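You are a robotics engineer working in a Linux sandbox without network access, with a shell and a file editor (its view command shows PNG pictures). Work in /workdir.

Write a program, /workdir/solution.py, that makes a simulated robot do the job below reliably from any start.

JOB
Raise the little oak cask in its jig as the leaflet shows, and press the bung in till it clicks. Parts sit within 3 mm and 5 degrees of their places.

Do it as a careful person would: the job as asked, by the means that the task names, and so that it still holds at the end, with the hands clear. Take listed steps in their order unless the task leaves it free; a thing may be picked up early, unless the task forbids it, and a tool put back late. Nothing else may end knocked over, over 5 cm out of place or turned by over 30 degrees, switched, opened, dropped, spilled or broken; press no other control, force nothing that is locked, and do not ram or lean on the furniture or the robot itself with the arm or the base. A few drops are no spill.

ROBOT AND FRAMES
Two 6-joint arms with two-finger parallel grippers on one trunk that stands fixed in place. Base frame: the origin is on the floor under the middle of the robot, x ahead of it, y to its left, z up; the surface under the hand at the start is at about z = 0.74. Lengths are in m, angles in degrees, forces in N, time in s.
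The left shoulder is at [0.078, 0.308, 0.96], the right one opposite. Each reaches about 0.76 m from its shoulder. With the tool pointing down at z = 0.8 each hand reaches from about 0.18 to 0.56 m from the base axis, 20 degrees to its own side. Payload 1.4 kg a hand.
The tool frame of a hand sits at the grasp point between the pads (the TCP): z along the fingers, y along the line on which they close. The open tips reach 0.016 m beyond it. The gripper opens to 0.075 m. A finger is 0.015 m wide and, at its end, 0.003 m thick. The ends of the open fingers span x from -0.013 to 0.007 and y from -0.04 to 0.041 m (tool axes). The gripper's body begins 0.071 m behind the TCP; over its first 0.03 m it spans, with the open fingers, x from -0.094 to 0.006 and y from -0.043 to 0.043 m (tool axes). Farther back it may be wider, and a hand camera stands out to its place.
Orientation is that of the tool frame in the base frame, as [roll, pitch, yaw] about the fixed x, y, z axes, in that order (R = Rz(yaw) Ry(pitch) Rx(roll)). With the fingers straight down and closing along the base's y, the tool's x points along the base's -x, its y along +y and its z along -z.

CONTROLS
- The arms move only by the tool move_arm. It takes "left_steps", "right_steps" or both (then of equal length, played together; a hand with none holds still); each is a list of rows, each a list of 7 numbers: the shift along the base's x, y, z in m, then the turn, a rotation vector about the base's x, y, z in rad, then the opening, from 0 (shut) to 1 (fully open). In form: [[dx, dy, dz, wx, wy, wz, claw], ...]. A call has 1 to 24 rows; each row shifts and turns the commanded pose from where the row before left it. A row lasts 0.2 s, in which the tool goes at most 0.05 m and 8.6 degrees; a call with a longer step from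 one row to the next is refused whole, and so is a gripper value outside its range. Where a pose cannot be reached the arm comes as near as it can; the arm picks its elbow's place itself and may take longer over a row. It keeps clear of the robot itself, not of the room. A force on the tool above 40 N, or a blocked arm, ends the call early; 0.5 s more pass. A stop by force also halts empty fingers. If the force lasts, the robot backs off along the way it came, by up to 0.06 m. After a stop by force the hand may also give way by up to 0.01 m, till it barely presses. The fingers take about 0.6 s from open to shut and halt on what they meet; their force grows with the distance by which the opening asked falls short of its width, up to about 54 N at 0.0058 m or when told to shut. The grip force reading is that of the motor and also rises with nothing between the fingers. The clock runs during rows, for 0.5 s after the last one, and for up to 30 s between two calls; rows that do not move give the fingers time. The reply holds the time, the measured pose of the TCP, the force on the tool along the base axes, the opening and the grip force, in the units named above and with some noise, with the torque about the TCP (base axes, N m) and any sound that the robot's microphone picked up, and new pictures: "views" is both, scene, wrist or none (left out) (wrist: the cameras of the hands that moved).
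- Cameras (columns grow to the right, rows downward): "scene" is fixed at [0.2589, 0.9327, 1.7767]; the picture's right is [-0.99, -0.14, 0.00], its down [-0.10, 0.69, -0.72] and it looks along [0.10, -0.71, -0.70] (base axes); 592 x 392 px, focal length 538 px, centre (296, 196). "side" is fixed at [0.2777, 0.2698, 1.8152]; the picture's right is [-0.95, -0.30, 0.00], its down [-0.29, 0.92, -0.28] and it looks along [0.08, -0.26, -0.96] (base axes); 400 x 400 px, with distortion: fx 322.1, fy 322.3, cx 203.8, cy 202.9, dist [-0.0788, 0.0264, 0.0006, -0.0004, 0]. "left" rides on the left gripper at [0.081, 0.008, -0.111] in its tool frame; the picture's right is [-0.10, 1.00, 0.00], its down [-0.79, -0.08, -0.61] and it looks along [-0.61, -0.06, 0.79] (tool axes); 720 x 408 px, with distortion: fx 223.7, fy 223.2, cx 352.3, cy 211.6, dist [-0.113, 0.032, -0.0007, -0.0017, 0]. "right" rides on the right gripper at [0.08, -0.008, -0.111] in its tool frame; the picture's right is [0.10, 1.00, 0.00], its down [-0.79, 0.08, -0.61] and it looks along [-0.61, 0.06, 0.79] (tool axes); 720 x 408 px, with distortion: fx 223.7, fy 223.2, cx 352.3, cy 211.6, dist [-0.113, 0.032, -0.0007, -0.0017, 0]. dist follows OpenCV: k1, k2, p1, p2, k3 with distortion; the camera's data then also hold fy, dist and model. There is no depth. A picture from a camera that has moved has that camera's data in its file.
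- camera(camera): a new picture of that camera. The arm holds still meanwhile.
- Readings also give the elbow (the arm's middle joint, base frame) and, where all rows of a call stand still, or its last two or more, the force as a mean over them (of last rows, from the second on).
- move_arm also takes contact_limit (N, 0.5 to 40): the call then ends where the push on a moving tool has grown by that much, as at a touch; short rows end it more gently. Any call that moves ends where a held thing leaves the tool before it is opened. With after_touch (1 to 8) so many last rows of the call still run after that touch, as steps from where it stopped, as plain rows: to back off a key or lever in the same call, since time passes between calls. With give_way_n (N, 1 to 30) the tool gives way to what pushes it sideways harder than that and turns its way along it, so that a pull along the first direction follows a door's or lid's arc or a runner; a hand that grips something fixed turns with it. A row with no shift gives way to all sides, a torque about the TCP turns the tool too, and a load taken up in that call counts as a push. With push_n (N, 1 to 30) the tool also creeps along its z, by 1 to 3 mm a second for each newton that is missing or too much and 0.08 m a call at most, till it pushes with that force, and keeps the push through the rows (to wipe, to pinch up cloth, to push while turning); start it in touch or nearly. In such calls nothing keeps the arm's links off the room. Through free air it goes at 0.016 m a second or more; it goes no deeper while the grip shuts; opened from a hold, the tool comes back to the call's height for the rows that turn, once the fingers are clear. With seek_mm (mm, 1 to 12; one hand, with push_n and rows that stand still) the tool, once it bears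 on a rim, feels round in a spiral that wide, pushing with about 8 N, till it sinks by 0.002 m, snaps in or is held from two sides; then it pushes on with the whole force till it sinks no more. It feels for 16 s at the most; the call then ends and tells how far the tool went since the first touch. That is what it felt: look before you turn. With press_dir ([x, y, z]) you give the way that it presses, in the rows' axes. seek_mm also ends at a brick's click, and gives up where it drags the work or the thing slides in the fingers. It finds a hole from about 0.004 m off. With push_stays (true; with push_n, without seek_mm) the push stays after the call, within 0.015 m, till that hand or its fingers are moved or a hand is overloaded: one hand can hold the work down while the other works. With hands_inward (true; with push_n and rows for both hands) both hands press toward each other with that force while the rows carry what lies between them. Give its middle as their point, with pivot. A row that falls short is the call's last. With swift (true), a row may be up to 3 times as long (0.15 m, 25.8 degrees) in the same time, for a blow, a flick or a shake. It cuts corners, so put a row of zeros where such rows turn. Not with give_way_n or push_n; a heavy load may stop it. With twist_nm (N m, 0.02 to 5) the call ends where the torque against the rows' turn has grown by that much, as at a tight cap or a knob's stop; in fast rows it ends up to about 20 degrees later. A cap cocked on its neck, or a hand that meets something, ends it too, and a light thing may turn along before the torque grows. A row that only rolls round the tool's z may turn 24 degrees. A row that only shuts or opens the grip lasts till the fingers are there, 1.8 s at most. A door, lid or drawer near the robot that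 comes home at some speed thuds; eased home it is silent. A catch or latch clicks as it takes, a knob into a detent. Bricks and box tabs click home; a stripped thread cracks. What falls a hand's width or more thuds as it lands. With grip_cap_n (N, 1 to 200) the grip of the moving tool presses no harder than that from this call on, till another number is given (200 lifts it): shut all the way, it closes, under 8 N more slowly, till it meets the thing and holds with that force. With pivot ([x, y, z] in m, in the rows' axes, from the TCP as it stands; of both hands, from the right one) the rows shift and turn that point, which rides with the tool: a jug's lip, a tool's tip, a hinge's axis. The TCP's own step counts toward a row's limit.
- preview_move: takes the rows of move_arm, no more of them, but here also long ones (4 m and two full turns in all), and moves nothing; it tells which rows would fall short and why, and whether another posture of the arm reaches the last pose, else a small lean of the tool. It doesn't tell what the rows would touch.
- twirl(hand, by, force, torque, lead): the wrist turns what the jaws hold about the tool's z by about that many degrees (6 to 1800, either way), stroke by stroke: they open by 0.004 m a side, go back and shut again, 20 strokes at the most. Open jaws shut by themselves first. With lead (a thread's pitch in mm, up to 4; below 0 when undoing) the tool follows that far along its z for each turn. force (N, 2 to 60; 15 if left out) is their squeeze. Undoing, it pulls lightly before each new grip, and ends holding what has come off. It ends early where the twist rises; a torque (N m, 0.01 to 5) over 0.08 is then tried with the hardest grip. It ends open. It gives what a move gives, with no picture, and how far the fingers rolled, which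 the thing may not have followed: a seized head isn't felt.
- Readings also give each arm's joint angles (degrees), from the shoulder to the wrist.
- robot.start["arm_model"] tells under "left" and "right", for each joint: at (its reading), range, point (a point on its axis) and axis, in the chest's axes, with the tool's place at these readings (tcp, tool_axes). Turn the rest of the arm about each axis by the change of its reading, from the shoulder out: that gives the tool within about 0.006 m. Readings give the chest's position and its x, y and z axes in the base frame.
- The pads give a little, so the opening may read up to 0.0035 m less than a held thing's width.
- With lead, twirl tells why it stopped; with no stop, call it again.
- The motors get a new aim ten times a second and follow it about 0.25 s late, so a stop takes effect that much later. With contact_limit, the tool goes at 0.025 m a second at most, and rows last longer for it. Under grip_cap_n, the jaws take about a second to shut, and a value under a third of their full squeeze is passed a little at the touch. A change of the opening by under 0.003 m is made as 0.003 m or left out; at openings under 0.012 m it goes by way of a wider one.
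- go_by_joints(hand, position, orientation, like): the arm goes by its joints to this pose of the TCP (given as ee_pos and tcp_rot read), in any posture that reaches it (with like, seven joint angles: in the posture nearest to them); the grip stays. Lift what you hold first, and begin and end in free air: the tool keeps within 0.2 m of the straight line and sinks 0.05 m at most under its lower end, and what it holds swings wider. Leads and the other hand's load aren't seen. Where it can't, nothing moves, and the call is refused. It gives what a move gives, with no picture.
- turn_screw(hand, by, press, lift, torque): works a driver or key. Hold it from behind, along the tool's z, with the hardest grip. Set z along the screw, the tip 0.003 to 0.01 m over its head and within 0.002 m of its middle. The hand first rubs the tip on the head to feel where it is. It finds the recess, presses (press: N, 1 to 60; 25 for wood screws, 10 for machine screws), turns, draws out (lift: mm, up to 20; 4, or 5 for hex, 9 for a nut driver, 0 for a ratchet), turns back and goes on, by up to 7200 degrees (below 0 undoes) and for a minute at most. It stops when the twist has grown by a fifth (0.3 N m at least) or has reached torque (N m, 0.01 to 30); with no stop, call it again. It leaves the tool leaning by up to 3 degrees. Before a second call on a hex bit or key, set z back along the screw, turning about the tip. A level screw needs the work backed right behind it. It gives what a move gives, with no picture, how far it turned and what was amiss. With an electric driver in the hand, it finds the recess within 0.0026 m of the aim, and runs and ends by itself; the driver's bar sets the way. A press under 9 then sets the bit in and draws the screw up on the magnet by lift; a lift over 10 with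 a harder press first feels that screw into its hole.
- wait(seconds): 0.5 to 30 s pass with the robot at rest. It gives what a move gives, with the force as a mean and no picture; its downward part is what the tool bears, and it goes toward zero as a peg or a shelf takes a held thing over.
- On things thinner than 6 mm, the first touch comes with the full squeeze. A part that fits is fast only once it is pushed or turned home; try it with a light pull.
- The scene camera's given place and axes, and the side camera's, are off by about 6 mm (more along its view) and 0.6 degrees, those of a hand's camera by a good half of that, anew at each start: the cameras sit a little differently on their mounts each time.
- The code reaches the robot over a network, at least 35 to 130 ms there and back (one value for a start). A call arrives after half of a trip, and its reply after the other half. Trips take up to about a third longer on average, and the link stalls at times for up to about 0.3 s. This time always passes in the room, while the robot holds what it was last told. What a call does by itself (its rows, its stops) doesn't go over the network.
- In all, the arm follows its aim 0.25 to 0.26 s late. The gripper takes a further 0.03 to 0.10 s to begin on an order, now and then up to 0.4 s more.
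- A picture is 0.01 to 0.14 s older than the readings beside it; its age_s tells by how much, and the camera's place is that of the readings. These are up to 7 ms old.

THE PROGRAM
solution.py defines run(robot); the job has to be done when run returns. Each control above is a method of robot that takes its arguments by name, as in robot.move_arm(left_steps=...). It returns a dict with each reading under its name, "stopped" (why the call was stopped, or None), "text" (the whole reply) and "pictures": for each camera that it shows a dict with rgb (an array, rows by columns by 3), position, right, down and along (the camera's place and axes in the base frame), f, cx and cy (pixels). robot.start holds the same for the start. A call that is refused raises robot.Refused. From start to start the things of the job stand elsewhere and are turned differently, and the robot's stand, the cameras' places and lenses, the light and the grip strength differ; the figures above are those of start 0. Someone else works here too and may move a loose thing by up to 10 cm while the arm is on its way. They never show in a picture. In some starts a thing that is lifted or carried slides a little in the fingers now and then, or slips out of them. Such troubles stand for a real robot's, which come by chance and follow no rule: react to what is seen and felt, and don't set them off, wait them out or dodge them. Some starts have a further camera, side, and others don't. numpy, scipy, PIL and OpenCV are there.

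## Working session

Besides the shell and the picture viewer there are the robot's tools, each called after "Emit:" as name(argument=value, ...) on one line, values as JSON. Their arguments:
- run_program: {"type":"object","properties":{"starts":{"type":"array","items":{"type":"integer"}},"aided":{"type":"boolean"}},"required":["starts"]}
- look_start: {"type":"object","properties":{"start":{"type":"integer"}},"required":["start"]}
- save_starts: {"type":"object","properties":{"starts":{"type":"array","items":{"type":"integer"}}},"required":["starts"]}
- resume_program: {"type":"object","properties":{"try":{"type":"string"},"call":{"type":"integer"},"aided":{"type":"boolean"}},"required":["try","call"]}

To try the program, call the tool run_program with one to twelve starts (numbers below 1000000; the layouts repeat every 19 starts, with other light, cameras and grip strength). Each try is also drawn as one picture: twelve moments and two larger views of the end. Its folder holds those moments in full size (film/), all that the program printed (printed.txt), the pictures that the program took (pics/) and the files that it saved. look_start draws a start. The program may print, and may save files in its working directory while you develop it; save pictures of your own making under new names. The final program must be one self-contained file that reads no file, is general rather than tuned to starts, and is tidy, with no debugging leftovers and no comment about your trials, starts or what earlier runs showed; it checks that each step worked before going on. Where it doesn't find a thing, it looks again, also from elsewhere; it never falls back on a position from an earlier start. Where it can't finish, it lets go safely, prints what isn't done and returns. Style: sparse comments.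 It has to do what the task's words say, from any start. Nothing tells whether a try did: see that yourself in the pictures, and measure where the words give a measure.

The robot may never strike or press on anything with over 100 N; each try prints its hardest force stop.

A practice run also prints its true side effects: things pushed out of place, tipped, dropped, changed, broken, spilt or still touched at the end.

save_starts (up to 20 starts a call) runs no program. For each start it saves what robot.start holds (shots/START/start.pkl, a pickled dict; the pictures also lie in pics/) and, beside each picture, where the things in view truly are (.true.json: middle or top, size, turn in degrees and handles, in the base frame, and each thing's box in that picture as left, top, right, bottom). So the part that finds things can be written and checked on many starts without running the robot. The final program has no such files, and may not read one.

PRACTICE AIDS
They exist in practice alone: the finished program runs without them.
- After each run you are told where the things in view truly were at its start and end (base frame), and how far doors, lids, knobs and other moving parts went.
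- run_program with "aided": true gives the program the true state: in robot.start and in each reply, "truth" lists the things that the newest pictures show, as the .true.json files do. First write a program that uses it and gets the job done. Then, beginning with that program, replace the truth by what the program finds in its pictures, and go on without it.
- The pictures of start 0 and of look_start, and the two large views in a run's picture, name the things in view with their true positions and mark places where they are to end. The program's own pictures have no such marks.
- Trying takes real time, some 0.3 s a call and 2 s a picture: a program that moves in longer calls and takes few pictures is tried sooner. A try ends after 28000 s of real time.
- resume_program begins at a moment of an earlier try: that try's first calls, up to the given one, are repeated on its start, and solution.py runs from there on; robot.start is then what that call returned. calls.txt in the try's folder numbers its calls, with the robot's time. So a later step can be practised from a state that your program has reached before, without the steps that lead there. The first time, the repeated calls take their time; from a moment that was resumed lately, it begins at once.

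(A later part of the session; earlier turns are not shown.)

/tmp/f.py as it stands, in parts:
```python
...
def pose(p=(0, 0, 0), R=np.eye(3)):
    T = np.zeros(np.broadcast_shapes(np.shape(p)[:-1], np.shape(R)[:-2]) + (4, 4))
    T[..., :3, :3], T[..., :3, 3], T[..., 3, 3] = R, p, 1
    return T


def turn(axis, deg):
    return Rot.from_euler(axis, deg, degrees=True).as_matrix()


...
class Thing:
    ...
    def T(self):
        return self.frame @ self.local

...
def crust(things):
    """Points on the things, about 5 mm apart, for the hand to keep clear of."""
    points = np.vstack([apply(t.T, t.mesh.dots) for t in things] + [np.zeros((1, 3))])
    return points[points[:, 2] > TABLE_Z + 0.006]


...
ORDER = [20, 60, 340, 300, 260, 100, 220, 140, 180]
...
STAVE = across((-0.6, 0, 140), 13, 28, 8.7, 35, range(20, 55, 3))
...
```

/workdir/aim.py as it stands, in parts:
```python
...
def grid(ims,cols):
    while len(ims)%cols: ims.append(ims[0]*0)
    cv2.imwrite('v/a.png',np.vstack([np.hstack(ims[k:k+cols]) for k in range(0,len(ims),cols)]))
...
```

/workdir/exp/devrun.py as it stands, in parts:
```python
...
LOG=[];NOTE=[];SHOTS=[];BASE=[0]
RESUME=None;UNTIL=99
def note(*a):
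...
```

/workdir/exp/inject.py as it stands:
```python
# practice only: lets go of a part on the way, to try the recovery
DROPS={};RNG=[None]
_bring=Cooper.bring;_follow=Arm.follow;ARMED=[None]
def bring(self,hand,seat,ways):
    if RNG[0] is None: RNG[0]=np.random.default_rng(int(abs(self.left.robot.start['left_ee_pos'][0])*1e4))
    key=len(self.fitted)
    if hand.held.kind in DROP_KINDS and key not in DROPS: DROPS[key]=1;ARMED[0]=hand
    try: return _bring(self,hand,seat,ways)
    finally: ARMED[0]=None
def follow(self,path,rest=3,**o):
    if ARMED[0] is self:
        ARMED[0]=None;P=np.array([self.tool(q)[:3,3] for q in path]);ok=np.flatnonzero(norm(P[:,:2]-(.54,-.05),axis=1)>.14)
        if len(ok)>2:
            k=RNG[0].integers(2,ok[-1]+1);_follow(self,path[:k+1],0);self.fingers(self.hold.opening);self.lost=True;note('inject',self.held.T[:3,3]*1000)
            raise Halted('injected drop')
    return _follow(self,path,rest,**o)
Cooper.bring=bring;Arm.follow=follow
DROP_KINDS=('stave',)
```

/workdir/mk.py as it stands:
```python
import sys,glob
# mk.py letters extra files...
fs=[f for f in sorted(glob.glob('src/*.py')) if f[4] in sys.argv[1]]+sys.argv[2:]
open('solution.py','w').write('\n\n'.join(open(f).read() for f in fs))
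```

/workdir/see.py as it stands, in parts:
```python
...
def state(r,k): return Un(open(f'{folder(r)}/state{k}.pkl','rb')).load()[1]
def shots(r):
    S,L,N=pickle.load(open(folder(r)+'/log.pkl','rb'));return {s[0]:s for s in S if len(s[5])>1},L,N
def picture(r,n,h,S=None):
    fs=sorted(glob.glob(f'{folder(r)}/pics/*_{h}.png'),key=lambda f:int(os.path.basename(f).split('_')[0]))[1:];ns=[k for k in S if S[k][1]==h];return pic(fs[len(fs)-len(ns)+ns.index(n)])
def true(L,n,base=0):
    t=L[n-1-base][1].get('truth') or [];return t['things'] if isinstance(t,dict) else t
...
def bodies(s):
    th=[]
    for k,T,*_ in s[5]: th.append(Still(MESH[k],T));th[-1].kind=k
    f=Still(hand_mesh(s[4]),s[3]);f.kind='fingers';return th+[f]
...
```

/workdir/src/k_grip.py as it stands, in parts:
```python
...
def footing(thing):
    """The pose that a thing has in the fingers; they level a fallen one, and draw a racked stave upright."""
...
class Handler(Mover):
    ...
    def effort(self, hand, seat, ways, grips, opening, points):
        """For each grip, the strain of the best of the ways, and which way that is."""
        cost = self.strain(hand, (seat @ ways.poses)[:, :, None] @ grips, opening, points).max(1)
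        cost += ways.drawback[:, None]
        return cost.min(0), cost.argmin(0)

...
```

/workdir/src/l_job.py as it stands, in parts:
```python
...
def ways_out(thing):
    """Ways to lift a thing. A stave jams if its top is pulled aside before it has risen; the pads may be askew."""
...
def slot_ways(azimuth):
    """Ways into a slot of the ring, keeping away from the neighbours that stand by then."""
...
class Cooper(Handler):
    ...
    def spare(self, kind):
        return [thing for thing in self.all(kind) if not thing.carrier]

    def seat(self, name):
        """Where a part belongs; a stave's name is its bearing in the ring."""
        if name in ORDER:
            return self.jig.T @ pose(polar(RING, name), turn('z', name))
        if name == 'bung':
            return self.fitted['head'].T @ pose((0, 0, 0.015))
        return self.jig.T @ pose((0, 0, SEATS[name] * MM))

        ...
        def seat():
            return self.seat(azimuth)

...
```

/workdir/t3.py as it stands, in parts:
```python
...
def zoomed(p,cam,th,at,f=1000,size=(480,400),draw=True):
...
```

```bash
cd /workdir; export OMP_NUM_THREADS=1; cat > t39.py <<'EOF'
from see import *
import types
np.set_printoptions(precision=1,suppress=True,linewidth=250)
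for r in sys.argv[1:]:
  job=state(r,4);staves=sorted(job.spare('stave'),key=lambda t:-t.T[1,3]);points=crust([job.jig])
  print(r,[round(t.T[1,3]*1000) for t in staves])
  for flip in 0,180:
    cost=np.full((9,9),np.inf);fl=[types.SimpleNamespace(kind='stave',T=footing(t)@pose(R=turn('z',flip))) for t in staves]
    for hand in job.left,job.right:
        taking=np.array([job.effort(hand,t.T,ways_out(t),STAVE.grips,0.02,points)[0] for t in fl])
        for row,slot in zip(cost,ORDER):
            placing=job.effort(hand,job.seat(slot),slot_ways(slot),STAVE.grips,0.02,points)[0]
            row[:]=np.minimum(row,(taking+placing).min(1))
    for s,row in zip(ORDER,cost): print(flip,'%3d'%s,row)
EOF
python3 t39.py 031_start9 031_start5
```

```text
031_start9 [316, 260, 204, 148, 92, -192, -248, -304, -360]
0  20 [ 3. inf inf inf inf inf inf inf inf]
0  60 [1.5 2.8 4.9 1.  0.4 0.4 0.6 1.5 3.6]
0 340 [inf inf inf inf inf 2.  0.9 0.5 0.2]
0 300 [inf inf inf inf inf 0.7 0.4 0.3 0.1]
0 260 [3.1 1.4 0.5 0.2 0.1 0.6 0.3 0.3 0.1]
0 100 [1.8 3.3 inf 0.8 0.2 0.1 0.3 0.3 0.7]
0 220 [1.8 1.  0.5 0.2 0.1 2.1 1.6 1.3 1.2]
0 140 [inf inf inf 0.8 0.2 0.1 0.3 0.3 0.4]
0 180 [2.9 1.3 0.5 0.2 0.1 0.1 0.3 0.3 0.3]
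180  20 [4.  1.9 0.9 0.6 0.5 inf inf inf inf]
180  60 [1.9 0.9 0.5 0.2 0.1 inf 2.2 1.1 0.6]
180 340 [inf inf inf 0.8 0.2 0.1 0.3 0.5 1.4]
180 300 [inf inf inf 0.7 0.1 0.1 0.3 0.3 0.5]
180 260 [2.2 4.2 inf 0.8 0.2 0.1 0.3 0.3 0.4]
180 100 [2.3 1.2 0.6 0.3 0.2 1.  0.5 0.3 0.1]
180 220 [1.4 2.7 4.3 inf inf 1.1 1.3 1.3 1.8]
180 140 [inf inf inf inf inf 0.6 0.4 0.3 0.1]
180 180 [1.9 inf inf inf inf 0.5 0.3 0.3 0.1]
031_start5 [311, 255, 199, 143, 87, -197, -252, -308, -364]
0  20 [1.8 3.6 inf inf inf inf inf inf inf]
0  60 [0.7 1.6 3.1 0.8 0.3 0.3 0.6 1.2 2.9]
0 340 [inf inf inf inf inf 2.1 1.  0.5 0.3]
0 300 [inf inf inf inf inf 0.8 0.5 0.3 0.2]
0 260 [1.7 0.7 0.3 0.1 0.1 0.7 0.4 0.3 0.2]
0 100 [1.  1.9 3.5 0.6 0.1 0.1 0.3 0.3 0.6]
0 220 [0.9 0.5 0.3 0.1 0.1 3.3 1.9 1.7 1.6]
0 140 [inf inf inf 0.6 0.1 0.1 0.3 0.3 0.4]
0 180 [1.3 0.6 0.3 0.1 0.1 0.1 0.3 0.3 0.4]
180  20 [2.2 0.9 0.5 0.3 0.2 inf inf inf inf]
180  60 [1.  0.5 0.3 0.1 0.1 inf 2.3 1.1 0.5]
180 340 [inf inf inf 0.6 0.1 0.1 0.3 0.5 1.1]
180 300 [inf inf inf 0.5 0.1 0.1 0.3 0.3 0.5]
180 260 [1.3 2.6 5.  0.6 0.1 0.1 0.3 0.3 0.4]
180 100 [1.3 0.6 0.4 0.2 0.2 1.  0.5 0.3 0.2]
180 220 [0.7 1.5 2.8 inf inf 1.5 1.7 1.7 2. ]
180 140 [inf inf inf inf inf 0.7 0.4 0.3 0.2]
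180 180 [0.9 2.1 inf inf inf 0.6 0.3 0.3 0.2]
```

```bash
cd /workdir; export OMP_NUM_THREADS=1; sed -i 's/k=RNG\[0\].integers(2,ok\[-1\]+1)/k=RNG[0].integers(2,max(4,ok[-1]\/\/2))/' exp/inject.py
python3 mk.py abcdefghijklmnopq exp/devrun.py exp/inject.py; sed -i 's/UNTIL=99/UNTIL=10/' solution.py; grep -n "UNTIL" solution.py
```

```text
1960:RESUME=None;UNTIL=10
2001:            if first<=k<UNTIL:
2003:            elif k==UNTIL: save(job,robot,f'state{k}.pkl');note('STEP',k)
2007:        if UNTIL==99: job.withdraw()
```

Emit:
run_program(starts=[9,28,1,5,6,2,4,12], aided=true)

```text
start 9: the program ran to its end; ended at 296 s after 140 calls; force stops 0; side effects: none; picture: runs/032_start9/film.png
truly, at the start (base frame, m): small hoop middle [0.423, 0.141, 0.748], turned -84.0 degrees; large hoop middle [0.41, -0.257, 0.747], turned -89.0 degrees; large hoop middle [0.403, 0.316, 0.747], turned -108.0 degrees; small hoop middle [0.378, -0.44, 0.748], turned -85.0 degrees; cask bottom middle [0.373, 0.02, 0.757], turned -89.0 degrees; oak stave middle [0.508, 0.092, 0.818], turned -90.0 degrees; oak stave middle [0.508, 0.148, 0.818], turned -90.0 degrees; oak stave middle [0.508, 0.204, 0.818], turned -90.0 degrees; oak stave middle [0.508, 0.26, 0.818], turned -90.0 degrees; oak stave middle [0.508, 0.316, 0.818], turned -90.0 degrees; oak stave middle [0.508, -0.192, 0.818], turned -90.0 degrees; oak stave middle [0.508, -0.248, 0.818], turned -90.0 degrees; oak stave middle [0.508, -0.304, 0.818], turned -90.0 degrees; oak stave middle [0.508, -0.36, 0.818], turned -90.0 degrees; cask head middle [0.424, -0.121, 0.754], turned -90.0 degrees; bung middle [0.49, -0.464, 0.754], turned -100.0 degrees
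truly, at the end (base frame, m): small hoop middle [0.541, -0.049, 0.764], turned -133.0 degrees; large hoop middle [0.41, -0.257, 0.747], turned -89.0 degrees; large hoop middle [0.542, -0.05, 0.799], turned -159.0 degrees; small hoop middle [0.378, -0.44, 0.748], turned -85.0 degrees; cask bottom middle [0.541, -0.05, 0.769], turned -90.0 degrees; oak stave middle [0.508, 0.092, 0.818], turned -90.0 degrees; oak stave middle [0.508, 0.148, 0.818], turned -90.0 degrees; oak stave middle [0.508, 0.204, 0.818], turned -90.0 degrees; oak stave middle [0.506, 0.26, 0.818], turned -90.0 degrees; oak stave middle [0.59, 0.334, 0.75], turned -160.0 degrees; oak stave middle [0.508, -0.192, 0.818], turned -90.0 degrees; oak stave middle [0.508, -0.248, 0.818], turned -90.0 degrees; oak stave middle [0.508, -0.304, 0.818], turned -90.0 degrees; oak stave middle [0.508, -0.36, 0.818], turned -90.0 degrees; cask head middle [0.424, -0.121, 0.754], turned -90.0 degrees; bung middle [0.49, -0.464, 0.754], turned -100.0 degrees
Setback with the stave at 20 degrees: injected drop.
Setback with the stave at 20 degrees: a pose was out of reach.
4 Awkward('no way to take a part to its place')

start 28: the program ran to its end; ended at 1336 s after 735 calls; force stops 0; side effects: none; picture: runs/032_start28/film.png
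truly, at the start (base frame, m): small hoop middle [0.423, 0.141, 0.748], turned -84.0 degrees; large hoop middle [0.41, -0.257, 0.747], turned -89.0 degrees; large hoop middle [0.403, 0.316, 0.747], turned -108.0 degrees; small hoop middle [0.378, -0.44, 0.748], turned -85.0 degrees; cask bottom middle [0.373, 0.02, 0.757], turned -89.0 degrees; oak stave middle [0.508, 0.092, 0.818], turned -90.0 degrees; oak stave middle [0.508, 0.148, 0.818], turned -90.0 degrees; oak stave middle [0.508, 0.204, 0.818], turned -90.0 degrees; oak stave middle [0.508, 0.26, 0.818], turned -90.0 degrees; oak stave middle [0.508, 0.316, 0.818], turned -90.0 degrees; oak stave middle [0.508, -0.192, 0.818], turned -90.0 degrees; oak stave middle [0.508, -0.248, 0.818], turned -90.0 degrees; oak stave middle [0.508, -0.304, 0.818], turned -90.0 degrees; oak stave middle [0.508, -0.36, 0.818], turned -90.0 degrees; cask head middle [0.424, -0.121, 0.754], turned -90.0 degrees; bung middle [0.49, -0.464, 0.754], turned -100.0 degrees
truly, at the end (base frame, m): small hoop middle [0.541, -0.049, 0.764], turned -132.0 degrees; large hoop middle [0.41, -0.257, 0.747], turned -89.0 degrees; large hoop middle [0.541, -0.049, 0.799], turned -172.0 degrees; small hoop middle [0.378, -0.44, 0.748], turned -85.0 degrees; cask bottom middle [0.542, -0.051, 0.769], turned -81.0 degrees; oak stave middle [0.567, -0.005, 0.826], turned -30.0 degrees; oak stave middle [0.508, 0.148, 0.818], turned -90.0 degrees; oak stave middle [0.533, 0.002, 0.826], turned 10.0 degrees; oak stave middle [0.508, 0.26, 0.818], turned -90.0 degrees; oak stave middle [0.589, -0.031, 0.826], turned 111.0 degrees; oak stave middle [0.508, -0.192, 0.818], turned -90.0 degrees; oak stave middle [0.533, -0.1, 0.826],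 turned -10.0 degrees; oak stave middle [0.59, -0.066, 0.826], turned 71.0 degrees; oak stave middle [0.569, -0.093, 0.826], turned 33.0 degrees; cask head middle [0.424, -0.121, 0.754], turned -90.0 degrees; bung middle [0.49, -0.464, 0.754], turned -100.0 degrees
Setback with the stave at 20 degrees: injected drop.
Setback with the stave at 20 degrees: a part had to be moved to where it is easier to take.
Setback with the stave at 20 degrees: something is in the way.
Setback with the stave at 60 degrees: injected drop.
Setback with the stave at 340 degrees: injected drop.
Setback with the stave at 260 degrees: injected drop.

start 1: the program ran to its end; ended at 1552 s after 505 calls; force stops 0; side effects: none; picture: runs/032_start1/film.png
truly, at the start (base frame, m): small hoop middle [0.401, 0.142, 0.748], turned -89.0 degrees; large hoop middle [0.409, -0.262, 0.747], turned -91.0 degrees; large hoop middle [0.391, 0.283, 0.747], turned -88.0 degrees; small hoop middle [0.412, -0.411, 0.748], turned -88.0 degrees; cask bottom middle [0.419, 0.017, 0.757], turned -98.0 degrees; oak stave middle [0.508, 0.092, 0.818], turned -90.0 degrees; oak stave middle [0.508, 0.148, 0.818], turned -90.0 degrees; oak stave middle [0.508, 0.204, 0.818], turned -90.0 degrees; oak stave middle [0.508, 0.26, 0.818], turned -90.0 degrees; oak stave middle [0.508, 0.316, 0.818], turned -90.0 degrees; oak stave middle [0.508, -0.192, 0.818], turned -90.0 degrees; oak stave middle [0.508, -0.248, 0.818], turned -90.0 degrees; oak stave middle [0.508, -0.304, 0.818], turned -90.0 degrees; oak stave middle [0.508, -0.36, 0.818], turned -90.0 degrees; cask head middle [0.377, -0.11, 0.754], turned -78.0 degrees; bung middle [0.509, -0.461, 0.754], turned -101.0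 degrees
truly, at the end (base frame, m): small hoop middle [0.541, -0.05, 0.764], turned -80.0 degrees; large hoop middle [0.409, -0.262, 0.747], turned -91.0 degrees; large hoop middle [0.542, -0.05, 0.799], turned -151.0 degrees; small hoop middle [0.412, -0.411, 0.748], turned -88.0 degrees; cask bottom middle [0.54, -0.051, 0.769], turned -89.0 degrees; oak stave middle [0.508, 0.092, 0.818], turned -90.0 degrees; oak stave middle [0.508, 0.148, 0.818], turned -90.0 degrees; oak stave middle [0.508, 0.204, 0.818], turned -90.0 degrees; oak stave middle [0.332, 0.044, 0.757], turned -63.0 degrees; oak stave middle [0.59, -0.033, 0.826], turned 112.0 degrees; oak stave middle [0.508, -0.192, 0.818], turned -90.0 degrees; oak stave middle [0.508, -0.248, 0.818], turned -90.0 degrees; oak stave middle [0.508, -0.304, 0.818], turned -90.0 degrees; oak stave middle [0.508, -0.36, 0.818], turned -90.0 degrees; cask head middle [0.377, -0.11, 0.754], turned -78.0 degrees; bung middle [0.509, -0.461, 0.754], turned -101.0 degrees
Setback with the stave at 20 degrees: injected drop.
Setback with the stave at 20 degrees: a part had to be moved to where it is easier to take.
Setback with the stave at 60 degrees: injected drop.
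Setback with the stave at 60 degrees: stopped in row 5 (left hand): the held thing left the tool; the commanded pose is now the measured one.
5 Failed('could not find: stave')

start 5: the program ran to its end; ended at 1164 s after 572 calls; force stops 0; side effects: stave is still touched; picture: runs/032_start5/film.png
truly, at the start (base frame, m): small hoop middle [0.415, 0.14, 0.748], turned -97.0 degrees; large hoop middle [0.408, -0.242, 0.747], turned -90.0 degrees; large hoop middle [0.381, 0.295, 0.747], turned -98.0 degrees; small hoop middle [0.376, -0.389, 0.748], turned -92.0 degrees; cask bottom middle [0.393, 0.021, 0.757], turned -87.0 degrees; oak stave middle [0.508, 0.092, 0.818], turned -90.0 degrees; oak stave middle [0.508, 0.148, 0.818], turned -90.0 degrees; oak stave middle [0.508, 0.204, 0.818], turned -90.0 degrees; oak stave middle [0.508, 0.26, 0.818], turned -90.0 degrees; oak stave middle [0.508, 0.316, 0.818], turned -90.0 degrees; oak stave middle [0.508, -0.192, 0.818], turned -90.0 degrees; oak stave middle [0.508, -0.248, 0.818], turned -90.0 degrees; oak stave middle [0.508, -0.304, 0.818], turned -90.0 degrees; oak stave middle [0.508, -0.36, 0.818], turned -90.0 degrees; cask head middle [0.369, -0.108, 0.754], turned -90.0 degrees; bung middle [0.481, -0.413, 0.754], turned -107.0 degrees
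truly, at the end (base frame, m): small hoop middle [0.542, -0.05, 0.764], turned -84.0 degrees; large hoop middle [0.404, -0.234, 0.747], turned -83.0 degrees; large hoop middle [0.542, -0.05, 0.799], turned -150.0 degrees; small hoop middle [0.37, -0.39, 0.748], turned -99.0 degrees; cask bottom middle [0.54, -0.051, 0.769], turned -91.0 degrees; oak stave middle [0.566, -0.007, 0.826], turned 151.0 degrees; oak stave middle [0.508, 0.148, 0.818], turned -90.0 degrees; oak stave middle [0.508, 0.204, 0.818], turned -90.0 degrees; oak stave middle [0.508, 0.26, 0.818], turned -90.0 degrees; oak stave middle [0.59, -0.035, 0.826], turned -69.0 degrees; oak stave middle [0.508, -0.192, 0.818], turned -90.0 degrees; oak stave middle [0.508, -0.248, 0.818], turned -90.0 degrees; oak stave middle [0.508, -0.304, 0.818], turned -90.0 degrees; oak stave middle [0.366, -0.306, 0.751], turned -105.0 degrees; cask head middle [0.369, -0.108, 0.754], turned -90.0 degrees; bung middle [0.481, -0.413, 0.754], turned -107.0 degrees
Setback with the stave at 20 degrees: injected drop.
Setback with the stave at 20 degrees: a part had to be moved to where it is easier to take.
Setback with the stave at 20 degrees: it has been moved.
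Setback with the stave at 60 degrees: injected drop.
Setback with the stave at 340 degrees: a pose was out of reach.
Setback with the stave at 340 degrees: injected drop.
Setback with the stave at 340 degrees: it is not in the fingers as it should be.
Setback with the stave at 340 degrees: the fingers have missed it.
Setback with the stave at 340 degrees: the fingers do not get to their place.
Setback with the stave at 340 degrees: the fingers have missed it.
Setback with the stave at 340 degrees: the fingers have missed it.
Setback with the stave at 340 degrees: the fingers have missed it.
Setback with the stave at 340 degrees: the fingers have missed it.
Setback with the stave at 340 degrees: the fingers have missed it.
6 Failed('too many setbacks')

start 6: the program ran to its end; ended at 1359 s after 549 calls; force stops 0; side effects: none; picture: runs/032_start6/film.png
truly, at the start (base frame, m): small hoop middle [0.418, 0.153, 0.748], turned -95.0 degrees; large hoop middle [0.416, -0.256, 0.747], turned -92.0 degrees; large hoop middle [0.418, 0.288, 0.747], turned -90.0 degrees; small hoop middle [0.396, -0.433, 0.748], turned -111.0 degrees; cask bottom middle [0.399, 0.025, 0.757], turned -95.0 degrees; oak stave middle [0.508, 0.092, 0.818], turned -90.0 degrees; oak stave middle [0.508, 0.148, 0.818], turned -90.0 degrees; oak stave middle [0.508, 0.204, 0.818], turned -90.0 degrees; oak stave middle [0.508, 0.26, 0.818], turned -90.0 degrees; oak stave middle [0.508, 0.316, 0.818], turned -90.0 degrees; oak stave middle [0.508, -0.192, 0.818], turned -90.0 degrees; oak stave middle [0.508, -0.248, 0.818], turned -90.0 degrees; oak stave middle [0.508, -0.304, 0.818], turned -90.0 degrees; oak stave middle [0.508, -0.36, 0.818], turned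 -90.0 degrees; cask head middle [0.38, -0.107, 0.754], turned -85.0 degrees; bung middle [0.507, -0.443, 0.754], turned -112.0 degrees
truly, at the end (base frame, m): small hoop middle [0.542, -0.05, 0.764], turned -146.0 degrees; large hoop middle [0.429, -0.266, 0.747], turned -109.0 degrees; large hoop middle [0.542, -0.05, 0.799], turned -149.0 degrees; small hoop middle [0.396, -0.433, 0.748], turned -111.0 degrees; cask bottom middle [0.541, -0.051, 0.769], turned -94.0 degrees; oak stave middle [0.567, -0.007, 0.826], turned -29.0 degrees; oak stave middle [0.508, 0.148, 0.818], turned -90.0 degrees; oak stave middle [0.508, 0.204, 0.818], turned -90.0 degrees; oak stave middle [0.508, 0.26, 0.818], turned -90.0 degrees; oak stave middle [0.591, -0.037, 0.826], turned -74.0 degrees; oak stave middle [0.508, -0.192, 0.818], turned -90.0 degrees; oak stave middle [0.508, -0.248, 0.818], turned -90.0 degrees; oak stave middle [0.508, -0.304, 0.818], turned -90.0 degrees; oak stave middle [0.377, -0.307, 0.757], turned 42.0 degrees; cask head middle [0.38, -0.107, 0.754], turned -85.0 degrees; bung middle [0.507, -0.443, 0.754], turned -112.0 degrees
Setback with the foot hoop: stopped in row 8 (right hand): the held thing left the tool; the commanded pose is now the measured one.
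Setback with the foot hoop: it has been moved.
Setback with the stave at 20 degrees: stopped in row 6 (left hand): the held thing left the tool; the commanded pose is now the measured one.
Setback with the stave at 20 degrees: injected drop.
Setback with the stave at 60 degrees: injected drop.
Setback with the stave at 60 degrees: a part had to be moved to where it is easier to take.
Setback with the stave at 60 degrees: stopped in row 8 (left hand): the held thing left the tool; the commanded pose is now the measured one.
Setback with the stave at 340 degrees: injected drop.
Setback with the stave at 340 degrees: the fingers have missed it.
6 Failed('could not find: stave')

start 2: the program ran to its end; ended at 815 s after 230 calls; force stops 0; side effects: stave on the floor; picture: runs/032_start2/film.png
truly, at the start (base frame, m): small hoop middle [0.39, 0.142, 0.748], turned -85.0 degrees; large hoop middle [0.413, -0.252, 0.747], turned -96.0 degrees; large hoop middle [0.384, 0.313, 0.747], turned -79.0 degrees; small hoop middle [0.378, -0.415, 0.748], turned -97.0 degrees; cask bottom middle [0.378, 0.025, 0.757], turned -89.0 degrees; oak stave middle [0.508, 0.092, 0.818], turned -90.0 degrees; oak stave middle [0.508, 0.148, 0.818], turned -90.0 degrees; oak stave middle [0.508, 0.204, 0.818], turned -90.0 degrees; oak stave middle [0.508, 0.26, 0.818], turned -90.0 degrees; oak stave middle [0.508, 0.316, 0.818], turned -90.0 degrees; oak stave middle [0.508, -0.192, 0.818], turned -90.0 degrees; oak stave middle [0.508, -0.248, 0.818], turned -90.0 degrees; oak stave middle [0.508, -0.304, 0.818], turned -90.0 degrees; oak stave middle [0.508, -0.36, 0.818], turned -90.0 degrees; cask head middle [0.399, -0.112, 0.754], turned -85.0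 degrees; bung middle [0.487, -0.412, 0.754], turned -103.0 degrees
truly, at the end (base frame, m): small hoop middle [0.54, -0.05, 0.764], turned -73.0 degrees; large hoop middle [0.413, -0.252, 0.747], turned -96.0 degrees; large hoop middle [0.542, -0.05, 0.799], turned -144.0 degrees; small hoop middle [0.378, -0.415, 0.748], turned -97.0 degrees; cask bottom middle [0.542, -0.05, 0.769], turned -90.0 degrees; oak stave middle [0.508, 0.092, 0.818], turned -90.0 degrees; oak stave middle [0.508, 0.148, 0.818], turned -90.0 degrees; oak stave middle [0.508, 0.204, 0.818], turned -90.0 degrees; oak stave middle [0.508, 0.259, 0.818], turned -90.0 degrees; oak stave middle [0.019, 0.265, 0.01], turned -70.0 degrees; oak stave middle [0.508, -0.192, 0.818], turned -90.0 degrees; oak stave middle [0.508, -0.248, 0.818], turned -90.0 degrees; oak stave middle [0.508, -0.304, 0.818], turned -90.0 degrees; oak stave middle [0.508, -0.36, 0.818], turned -90.0 degrees; cask head middle [0.399, -0.112, 0.754], turned -85.0 degrees; bung middle [0.487, -0.412, 0.754], turned -103.0 degrees
Setback with the stave at 20 degrees: injected drop.
4 Failed('could not find: stave')

start 4: the program ran to its end; ended at 709 s after 209 calls; force stops 0; side effects: stave on the floor; picture: runs/032_start4/film.png
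truly, at the start (base frame, m): small hoop middle [0.392, 0.148, 0.748], turned -85.0 degrees; large hoop middle [0.413, -0.262, 0.747], turned -89.0 degrees; large hoop middle [0.402, 0.294, 0.747], turned -80.0 degrees; small hoop middle [0.423, -0.421, 0.748], turned -93.0 degrees; cask bottom middle [0.399, 0.022, 0.757], turned -91.0 degrees; oak stave middle [0.508, 0.092, 0.818], turned -90.0 degrees; oak stave middle [0.508, 0.148, 0.818], turned -90.0 degrees; oak stave middle [0.508, 0.204, 0.818], turned -90.0 degrees; oak stave middle [0.508, 0.26, 0.818], turned -90.0 degrees; oak stave middle [0.508, 0.316, 0.818], turned -90.0 degrees; oak stave middle [0.508, -0.192, 0.818], turned -90.0 degrees; oak stave middle [0.508, -0.248, 0.818], turned -90.0 degrees; oak stave middle [0.508, -0.304, 0.818], turned -90.0 degrees; oak stave middle [0.508, -0.36, 0.818], turned -90.0 degrees; cask head middle [0.376, -0.107, 0.754], turned -85.0 degrees; bung middle [0.631, -0.431, 0.754], turned -104.0 degrees
truly, at the end (base frame, m): small hoop middle [0.54, -0.05, 0.764], turned -73.0 degrees; large hoop middle [0.413, -0.262, 0.747], turned -89.0 degrees; large hoop middle [0.542, -0.05, 0.799], turned -135.0 degrees; small hoop middle [0.423, -0.421, 0.748], turned -93.0 degrees; cask bottom middle [0.542, -0.05, 0.769], turned -90.0 degrees; oak stave middle [0.508, 0.092, 0.818], turned -90.0 degrees; oak stave middle [0.508, 0.148, 0.818], turned -90.0 degrees; oak stave middle [0.508, 0.204, 0.818], turned -90.0 degrees; oak stave middle [0.508, 0.26, 0.818], turned -90.0 degrees; oak stave middle [0.255, 0.308, 0.01], turned 6.0 degrees; oak stave middle [0.508, -0.192, 0.818], turned -90.0 degrees; oak stave middle [0.508, -0.248, 0.818], turned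 -90.0 degrees; oak stave middle [0.508, -0.304, 0.818], turned -90.0 degrees; oak stave middle [0.508, -0.36, 0.818], turned -90.0 degrees; cask head middle [0.376, -0.107, 0.754], turned -85.0 degrees; bung middle [0.631, -0.431, 0.754], turned -104.0 degrees
Setback with the stave at 20 degrees: injected drop.
4 Failed('could not find: stave')

start 12: the program ran to its end; ended at 1686 s after 657 calls; force stops 0; side effects: stave on the floor; picture: runs/032_start12/film.png
truly, at the start (base frame, m): small hoop middle [0.426, 0.154, 0.748], turned -91.0 degrees; large hoop middle [0.395, -0.259, 0.747], turned -88.0 degrees; large hoop middle [0.385, 0.292, 0.747], turned -100.0 degrees; small hoop middle [0.383, -0.414, 0.748], turned -79.0 degrees; cask bottom middle [0.409, 0.015, 0.757], turned -67.0 degrees; oak stave middle [0.508, 0.092, 0.818], turned -90.0 degrees; oak stave middle [0.508, 0.148, 0.818], turned -90.0 degrees; oak stave middle [0.508, 0.204, 0.818], turned -90.0 degrees; oak stave middle [0.508, 0.26, 0.818], turned -90.0 degrees; oak stave middle [0.508, 0.316, 0.818], turned -90.0 degrees; oak stave middle [0.508, -0.192, 0.818], turned -90.0 degrees; oak stave middle [0.508, -0.248, 0.818], turned -90.0 degrees; oak stave middle [0.508, -0.304, 0.818], turned -90.0 degrees; oak stave middle [0.508, -0.36, 0.818], turned -90.0 degrees; cask head middle [0.383, -0.122, 0.754], turned -90.0 degrees; bung middle [0.595, -0.442, 0.754], turned -89.0 degrees
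truly, at the end (base frame, m): small hoop middle [0.542, -0.05, 0.764], turned -130.0 degrees; large hoop middle [0.396, -0.256, 0.747], turned -88.0 degrees; large hoop middle [0.542, -0.05, 0.799], turned -151.0 degrees; small hoop middle [0.401, -0.414, 0.748], turned -60.0 degrees; cask bottom middle [0.54, -0.05, 0.769], turned -89.0 degrees; oak stave middle [0.508, 0.092, 0.818], turned -90.0 degrees; oak stave middle [0.508, 0.148, 0.818], turned -90.0 degrees; oak stave middle [0.508, 0.204, 0.818], turned -90.0 degrees; oak stave middle [0.567, -0.007, 0.826], turned -30.0 degrees; oak stave middle [0.59, -0.032, 0.826], turned 109.0 degrees; oak stave middle [0.508, -0.192, 0.818], turned -90.0 degrees; oak stave middle [-0.261, 0.013, 0.01], turned 157.0 degrees; oak stave middle [0.589, -0.068, 0.826], turned 69.0 degrees; oak stave middle [0.512, 0.26, 0.818], turned 90.0 degrees; cask head middle [0.383, -0.122, 0.754], turned -90.0 degrees; bung middle [0.595, -0.442, 0.754], turned -89.0 degrees
Setback with the stave at 20 degrees: injected drop.
Setback with the stave at 20 degrees: stopped in row 7 (left hand): the held thing left the tool; the commanded pose is now the measured one.
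Setback with the stave at 60 degrees: injected drop.
Setback with the stave at 60 degrees: a part had to be moved to where it is easier to take.
Setback with the stave at 340 degrees: injected drop.
Setback with the stave at 340 degrees: it is not in the fingers as it should be.
Setback with the stave at 340 degrees: a part had to be moved to where it is easier to take.
Setback with the stave at 300 degrees: injected drop.
7 Failed('could not find: stave')
```

```bash
cd /workdir; echo == 5; sed -n '/STEP 6/,$p' runs/032_start5/notes.txt | grep -v "^ \[\| stair " | cut -c1-230; echo == 6; sed -n '/STEP 6/,$p' runs/032_start6/notes.txt | grep -v "^ \[\| stair " | cut -c1-230 | head -24;  echo == 1; sed -n '/STEP 5/,$p' runs/032_start1/notes.txt | grep -v "^ \[\| stair " | cut -c1-230 | head -22; echo == 9;  sed -n '/STEP 4/,$p' runs/032_start9/notes.txt | cut -c1-230; grep -c jam runs/032*/notes.txt; grep -h -A3 "4.8 0" runs/032*/notes.txt | grep -v candid | cut -c1-120
```

```text
== 5
412 STEP 6 (340,) 130
412 plan 1.966 right stave [ 514.4 -361.6] lean 38 [ 0.  -1.5  0. ]
432 grip stave [ 0.4  0.   0.4 -0.  -0.4 -0. ] 0.008
434 held stave 0.8228 68 0.008 [  -0.4   -3.9  144.9 -101.4  108.1   33.1]
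434 setback a pose was out of reach
435 way [0.] [0.4 0.  0. ] [ 0.3 -0.  -3.7] [  0.   0. -11.] [54.  54.  50.5]
437 inject [ 466.1 -319.6  818.7]
437 setback injected drop
439 dropped stave [ 465.8 -320.   818.5] [ 514.9 -361.4  747.7]
444 candidates ['0.76 back 365 -310 75', '0.69 back 359 -309 75', '0.75 back 364 -310 76', '0.68 face 610 -305 98', '0.71 face 606 -300 82', '0.70 face 607 -308 93']
444 plan 0.7958 right stave on its back [ 363.9 -311.9] lean 0 [  0.   0. 180.]
455 grip stave on its back [-0.5 -0.  -0.6  0.  -0.3  0. ] 0.037
457 regained stave on its back 0.2563 0.7594 [ 2.2  2.6 14.   4.8 -3.  -0.3]
457 held stave on its back 0.7594 282 0 [   6.4   31.6   28.3  124.1 -123.3   -1.4]
457 setback it is not in the fingers as it should be
459 dropped stave on its back [ 364.2 -308.4  745.1] [ 364.4 -312.6  740. ]
462 candidates ['0.98 hoop 374 -390 0']
462 candidates ['0.83 hoop 408 -238 0']
462 candidates ['0.82 back 362 -306 75', '0.81 back 363 -306 78', '0.82 back 363 -306 76', '0.68 face 615 -232 96', '0.71 face 614 -225 106', '0.75 face 615 -222 108']
462 plan 0.5904 right stave on its back [ 362.2 -307.7] lean 0 [  0.   0. 180.]
471 grip stave on its back [-0.4  0.   0.4 -0.  -0.1 -0. ] 0.032
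471 setback the fingers have missed it
473 dropped stave on its back [ 363.  -308.6  740.1] [ 363.3 -308.1  740. ]
476 candidates ['0.80 back 364 -308 75', '0.79 back 363 -308 75', '0.44 back 618 -315 89', '0.66 face 618 -234 96', '0.64 face 671 -215 114', '0.66 face 618 -233 96']
476 plan 1.223 right stave on its back [ 364.3 -308.2] lean 0 [  0.   0. 180.]
507 setback the fingers do not get to their place
507 plan 0.5905 right stave on its back [ 364.8 -308. ] lean 0 [  0.   0. 180.]
516 grip stave on its back [-0.4  0.  -0.2 -0.  -0.1 -0. ] 0.0325
516 setback the fingers have missed it
518 dropped stave on its back [ 364.5 -308.6  740.1] [ 364.7 -308.   740. ]
521 candidates ['0.75 back 366 -308 78', '0.75 back 365 -308 78', '0.42 back 629 -294 91', '0.70 face 365 -309 75', '0.66 face 615 -231 98', '0.60 face 685 -304 82']
521 plan 0.5904 right stave on its back [ 366.2 -308. ] lean 0 [  0.   0. 180.]
530 grip stave on its back [-0.5 -0.   0.2 -0.  -0.3  0. ] 0.0318
530 setback the fingers have missed it
532 dropped stave on its back [ 365.9 -307.8  740.5] [ 366.4 -307.8  740. ]
535 candidates ['0.79 back 368 -308 75', '0.72 back 362 -306 75', '0.47 back 617 -315 89', '0.68 face 683 -305 102', '0.73 face 617 -222 108', '0.62 face 615 -231 98']
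535 plan 0.5905 right stave on its back [ 368.2 -308.1] lean 0 [  0.   0. 180.]
544 grip stave on its back [-1.   0.  -0.2  0.   0.   0. ] 0.0318
544 setback the fingers have missed it
546 dropped stave on its back [ 367.8 -308.4  740.5] [ 368.4 -307.8  740. ]
549 candidates ['0.73 back 365 -307 75', '0.77 back 369 -308 75', '0.78 back 369 -308 76', '0.71 face 615 -226 104', '0.59 face 619 -307 80', '0.61 face 617 -304 102']
549 plan 0.5906 right stave on its back [ 369.5 -307.8] lean 0 [  0.   0. 180.]
558 grip stave on its back [-0.5  0.   0.  -0.  -0.2 -0. ] 0.032
558 setback the fingers have missed it
560 dropped stave on its back [ 369.5 -308.1  740.3] [ 370.1 -307.8  740. ]
563 candidates ['0.76 back 372 -309 75', '0.69 back 365 -307 75', '0.78 back 370 -308 76', '0.69 face 614 -226 104', '0.61 face 624 -315 89', '0.56 face 647 -213 98']
563 plan 0.5906 right stave on its back [ 370.6 -308. ] lean 0 [  0.   0. 180.]
572 grip stave on its back [-0.8 -0.   0.2  0.  -0.1 -0. ] 0.0315
572 setback the fingers have missed it
572 FAIL Failed('too many setbacks') [('fit', 1932), ('attempt', 1923)]
== 6
453 STEP 6 (340,) 121
453 plan 1.767 right stave [ 506.7 -363.9] lean 41 [ 0.  -1.5  0. ]
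464 grip stave [ 0.5 -0.   0.7 -0.  -0.  -0. ] 0.0085
466 held stave 0.891 60 0.0085 [  -0.7   -3.7  144.6 -103.4  103.5   37. ]
467 way [0.] [0.4 0.  0. ] [ 0.3 -0.  -3.7] [  0.   0. -11.] [53.3 54.1 52.2]
469 inject [ 476.3 -357.9  845.5]
469 setback injected drop
471 dropped stave [ 476.6 -357.7  845.3] [ 507.  -363.9  747.9]
476 candidates ['0.46 back 583 -293 117', '0.26 back 594 -308 88', '0.29 back 613 -310 89', '0.87 face 370 -313 44', '0.84 face 595 -211 114', '0.70 face 365 -308 42']
476 plan 0.4935 right stave on its face [ 370.4 -313.7] lean 10 [  0.   0. 180.]
478 regained stave on its face 0.52 0.7984 [  1.5   1.1  -0.6  11.7 -13.   -0.1]
485 grip stave on its face [-0.4  0.  -0.6 -0.   0.   0. ] 0.0189
485 setback the fingers have missed it
487 dropped stave on its face [ 372.1 -312.1  740.8] [ 372.7 -311.7  740. ]
490 candidates ['0.47 hoop 426 -270 0']
490 candidates ['0.35 back 273 -261 0', '0.36 back 604 -318 91', '0.35 back 604 -237 100', '0.72 face 613 -307 89', '0.81 face 611 -228 102', '0.79 face 610 -226 104']
492 candidates ['0.42 back 378 -305 42', '0.34 back 565 -213 178', '0.41 back 608 -210 117', '0.87 face 380 -307 42', '0.82 face 620 -205 110', '0.89 face 620 -272 102']
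494 candidates ['0.38 back 272 -468 -2', '0.36 back 596 -172 108', '0.36 back 594 -258 108', '0.86 face 602 -343 74', '0.80 face 605 -168 108', '0.75 face 608 -179 96']
497 candidates ['0.49 back 273 -128 0', '0.41 back 692 40 106', '0.47 back 273 -119 0', '0.84 face 607 -221 78', '0.85 face 604 -220 78', '0.84 face 604 -219 78']
499 candidates ['0.42 back 597 -327 100', '0.41 back 597 -246 78', '0.35 back 632 -337 84', '0.94 face 610 -173 100', '0.94 face 602 -248 92', '0.95 face 606 -173 100']
501 candidates ['0.49 back 625 -557 72', '0.47 back 637 -343 90', '0.49 back 653 -343 89', '0.94 face 606 -271 108', '0.85 face 377 -308 40', '0.91 face 605 -271 108']
503 candidates ['0.44 back 275 77 0', '0.47 back 695 -104 63', '0.39 back 273 -143 0', '0.65 face 616 138 91', '0.57 face 637 135 90', '0.64 face 615 140 86']
505 candidates ['0.49 back 618 50 70', '0.43 back 601 191 106', '0.48 back 599 190 106', '0.93 face 611 115 76', '0.92 face 611 115 75', '0.71 face 608 271 94']
507 candidates ['0.44 back 601 229 55', '0.39 back 603 237 83', '0.45 back 593 235 55', '0.60 face 559 170 -4', '0.57 face 559 170 -178', '0.58 face 558 216 -1']
== 1
315 STEP 5 (60,) 99
315 plan 1.931 left stave [508.5 260.1] lean 35 [0.  1.8 0. ]
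325 grip stave [-0.1  0.   0.7 -0.  -0.2  0. ] 0.0083
327 held stave 0.8952 68 0.0083 [ -0.6   3.6 145.  107.2 107.1 -33.5]
328 way [0.1] [-0.4  0.   0. ] [-1.4 -0.   3.7] [-7.  -0.7 11. ] [49.9 51.1 64.3]
330 inject [455.5 244.6 861.3]
330 setback injected drop
332 dropped stave [455.9 245.1 862.1] [508.3 259.9 747.8]
338 candidates ['0.32 back 659 374 128', '0.37 back 692 296 96', '0.95 face 368 261 98', '0.75 face 362 260 96', '0.85 face 602 196 82']
338 plan 0.2411 left stave on its face [368.  261.4] lean 20 [  0.   0. 180.]
347 grip stave on its face [ 0.3  0.  -0.5  0.   0.2 -0. ] 0.0398
349 held stave on its face 0.9018 87 0.0398 [   0.1  -13.1   18.8  117.3 -117.    18.5]
350 way [0.] [ 69.3 -69.2 -69.2] [ 69.3 -69.2 -69.2] [ 69.3 -69.2 -69.2] [148.6 148.9 148.9]
353 held stave on its face 0.9112 87 0.0398 [  -0.   -13.1   19.6  117.  -116.7   19. ]
375 stood up 1 [507.3 316.1 747.7]
375 plan 1.631 left stave [507.3 316.1] lean 41 [ 0.  -1.2  0. ]
385 grip stave [ 0.4  0.   0.6 -0.  -0.1 -0. ] 0.0085
387 held stave 0.8068 134 0.0083 [ -0.9   2.8 144.6 105.7 100.9 -38.7]
388 way [0.] [-0.4  0.   0. ] [-0.3 -0.   3.7] [ 0.  0. 11.] [65.1 62.4 53. ]
390 setback stopped in row 5 (left hand): the held thing left the tool; the commanded pose is now the measured one
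392 dropped stave [386.4  59.9 857.3] [509.  315.9 748. ]
397 candidates ['0.32 back 612 96 100', '0.43 back 672 -64 78', '0.35 back 448 -101 27', '0.67 face 333 42 119', '0.70 face 335 41 117', '0.59 face 614 166 88']
== 9
115 STEP 4 (20,) 40
115 plan 6.316 left stave [513.  315.3] lean 44 [0.  4.8 0. ]
125 grip stave [ 1.3 -0.   0.7 -0.   0.1  0. ] 0.0085
127 held stave 0.9636 74 0.0085 [ -0.5   2.6 145.5 102.9 100.8 -42.8]
128 way [2.] [-6.  -1.5 -0.1] [-7.5 -1.5 -0.1] [-16.   -4.   -0.6] [31.1 34.3 62.9]
130 inject [527.  261.5 920.5]
130 setback injected drop
132 dropped stave [526.6 261.7 919.1] [514.5 314.8 747.9]
137 candidates ['0.62 back 597 330 20', '0.60 back 596 330 17', '0.51 back 599 321 20', '0.61 face 614 253 78', '0.64 face 602 98 55', '0.59 face 621 247 89']
137 plan 1.308 left stave on its back [596.  331.5] lean 30 [0. 0. 0.]
140 setback a pose was out of reach
140 FAIL Awkward('no way to take a part to its place') [('fit', 1932), ('attempt', 1916), ('recover', 1910), ('stand_up', 1628), ('shift', 1605), ('fetch', 1566)]
runs/032_start1/notes.txt:0
runs/032_start12/notes.txt:0
runs/032_start2/notes.txt:0
runs/032_start28/notes.txt:2
runs/032_start4/notes.txt:0
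runs/032_start5/notes.txt:0
runs/032_start6/notes.txt:0
runs/032_start9/notes.txt:0
127 plan 6.306 left stave [514.2 314.9] lean 44 [0.  4.8 0. ]
137 grip stave [ 0.7 -0.   0.   0.   0.2 -0. ] 0.0086
139 held stave 0.87 73 0.0086 [ -0.6   2.5 144.3 102.8 100.4 -42.2]
140 way [2.] [-6.  -1.5 -0.1] [-7.5 -1.5 -0.1] [-16.   -4.   -0.6] [33.7 36.6 64. ]
--
362 plan 3.857 left stave [515.  315.6] lean 41 [0.  4.8 0. ]
374 grip stave [ 0.3  0.   0.4  0.  -0.4  0. ] 0.0089
376 held stave 0.8858 63 0.0089 [ -0.6   3.  145.  105.6 103.4 -41.7]
376 jam True [-1.8  1.   0.8  0.2  1.9  1.6]
--
115 plan 6.316 left stave [513.  315.3] lean 44 [0.  4.8 0. ]
125 grip stave [ 1.3 -0.   0.7 -0.   0.1  0. ] 0.0085
127 held stave 0.9636 74 0.0085 [ -0.5   2.6 145.5 102.9 100.8 -42.8]
128 way [2.] [-6.  -1.5 -0.1] [-7.5 -1.5 -0.1] [-16.   -4.   -0.6] [31.1 34.3 62.9]
```

```bash
cd /workdir; export OMP_NUM_THREADS=1; sed -n '/^362 /,/^40[0-9] /p' runs/032_start28/notes.txt | cut -c1-150 | head; python3 - <<'EOF'
from see import *
ims=[]
for r,n,at in ('032_start1',397,(.332,.044,.75)),('032_start5',444,(.366,-.306,.75)),('032_start5',476,(.366,-.306,.75)),('032_start5',468,(.366,-.306,.75)),('032_start6',476,(.377,-.307,.75)),('032_start6',492,(.377,-.307,.75)):
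    S,L,N=shots(r);n=max(k for k in S if k<=n);s=S[n];p=picture(r,n,s[1],S)
    im=zoomed(p,s[2],bodies(s),np.array(at),700);cv2.putText(im,f'{r} {n}',(4,16),0,.6,(0,255,0),2);ims.append(im)
    print(r,n,[x for x in true(L,n) if 'stave' in x['name'] and x['centre'][2]<.8])
grid(ims,3)
EOF
```

```text
362 stood up 0.9962 [515.  315.6 748.1]
362 plan 3.857 left stave [515.  315.6] lean 41 [0.  4.8 0. ]
374 grip stave [ 0.3  0.   0.4  0.  -0.4  0. ] 0.0089
376 held stave 0.8858 63 0.0089 [ -0.6   3.  145.  105.6 103.4 -41.7]
376 jam True [-1.8  1.   0.8  0.2  1.9  1.6]
378 held stave 0.9352 61 0.0086 [ -0.6   2.7 145.  106.1 101.8 -41. ]
378 jam True [-1.6  2.1  7.9  0.4  1.7  2.2]
380 held stave 0.9763 69 0.0086 [ -0.8   2.5 145.  106.3 100.9 -40.1]
381 way [0.1] [-0.4  0.   0. ] [-1.4 -0.   3.7] [-7.  -0.7 11. ] [50.9 53.  67.2]
384 held stave 0.9617 108 0.0083 [ -0.8   2.2 145.5 105.7 102.  -36.6]
032_start1 396 []
032_start5 444 [{'name': 'oak stave', 'centre': [0.36, -0.31, 0.75], 'size': [0.041, 0.019, 0.14], 'yaw': -103.0, 'tilt': 88, 'foot_top_z': [0.736, 0.763]}]
032_start5 476 [{'name': 'oak stave', 'centre': [0.359, -0.307, 0.75], 'size': [0.041, 0.019, 0.14], 'yaw': -103.0, 'tilt': 92, 'foot_top_z': [0.736, 0.763]}]
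032_start5 468 [{'name': 'oak stave', 'centre': [0.358, -0.306, 0.75], 'size': [0.041, 0.019, 0.14], 'yaw': -103.0, 'tilt': 88, 'foot_top_z': [0.736, 0.763]}]
032_start6 476 [{'name': 'oak stave', 'centre': [0.373, -0.312, 0.756], 'size': [0.041, 0.019, 0.14], 'yaw': 44.0, 'tilt': 90, 'foot_top_z': [0.737, 0.776]}]
032_start6 492 [{'name': 'oak stave', 'centre': [0.377, -0.307, 0.757], 'size': [0.041, 0.019, 0.14], 'yaw': 42.0, 'tilt': 90, 'foot_top_z': [0.735, 0.78]}]/workdir/zv.py:5: RuntimeWarning: invalid value encountered in divide
  m=L.pixels(X).astype('f4');im=cv2.remap(p['rgb'],m[...,0],m[...,1],cv2.INTER_LANCZOS4)[...,::-1].astype('f4');im=(255*(im/np.percentile(im,99.5)).clip(0,1)**.8).astype('u1')
/workdir/zv.py:5: RuntimeWarning: invalid value encountered in cast
  m=L.pixels(X).astype('f4');im=cv2.remap(p['rgb'],m[...,0],m[...,1],cv2.INTER_LANCZOS4)[...,::-1].astype('f4');im=(255*(im/np.percentile(im,99.5)).clip(0,1)**.8).astype('u1')
```

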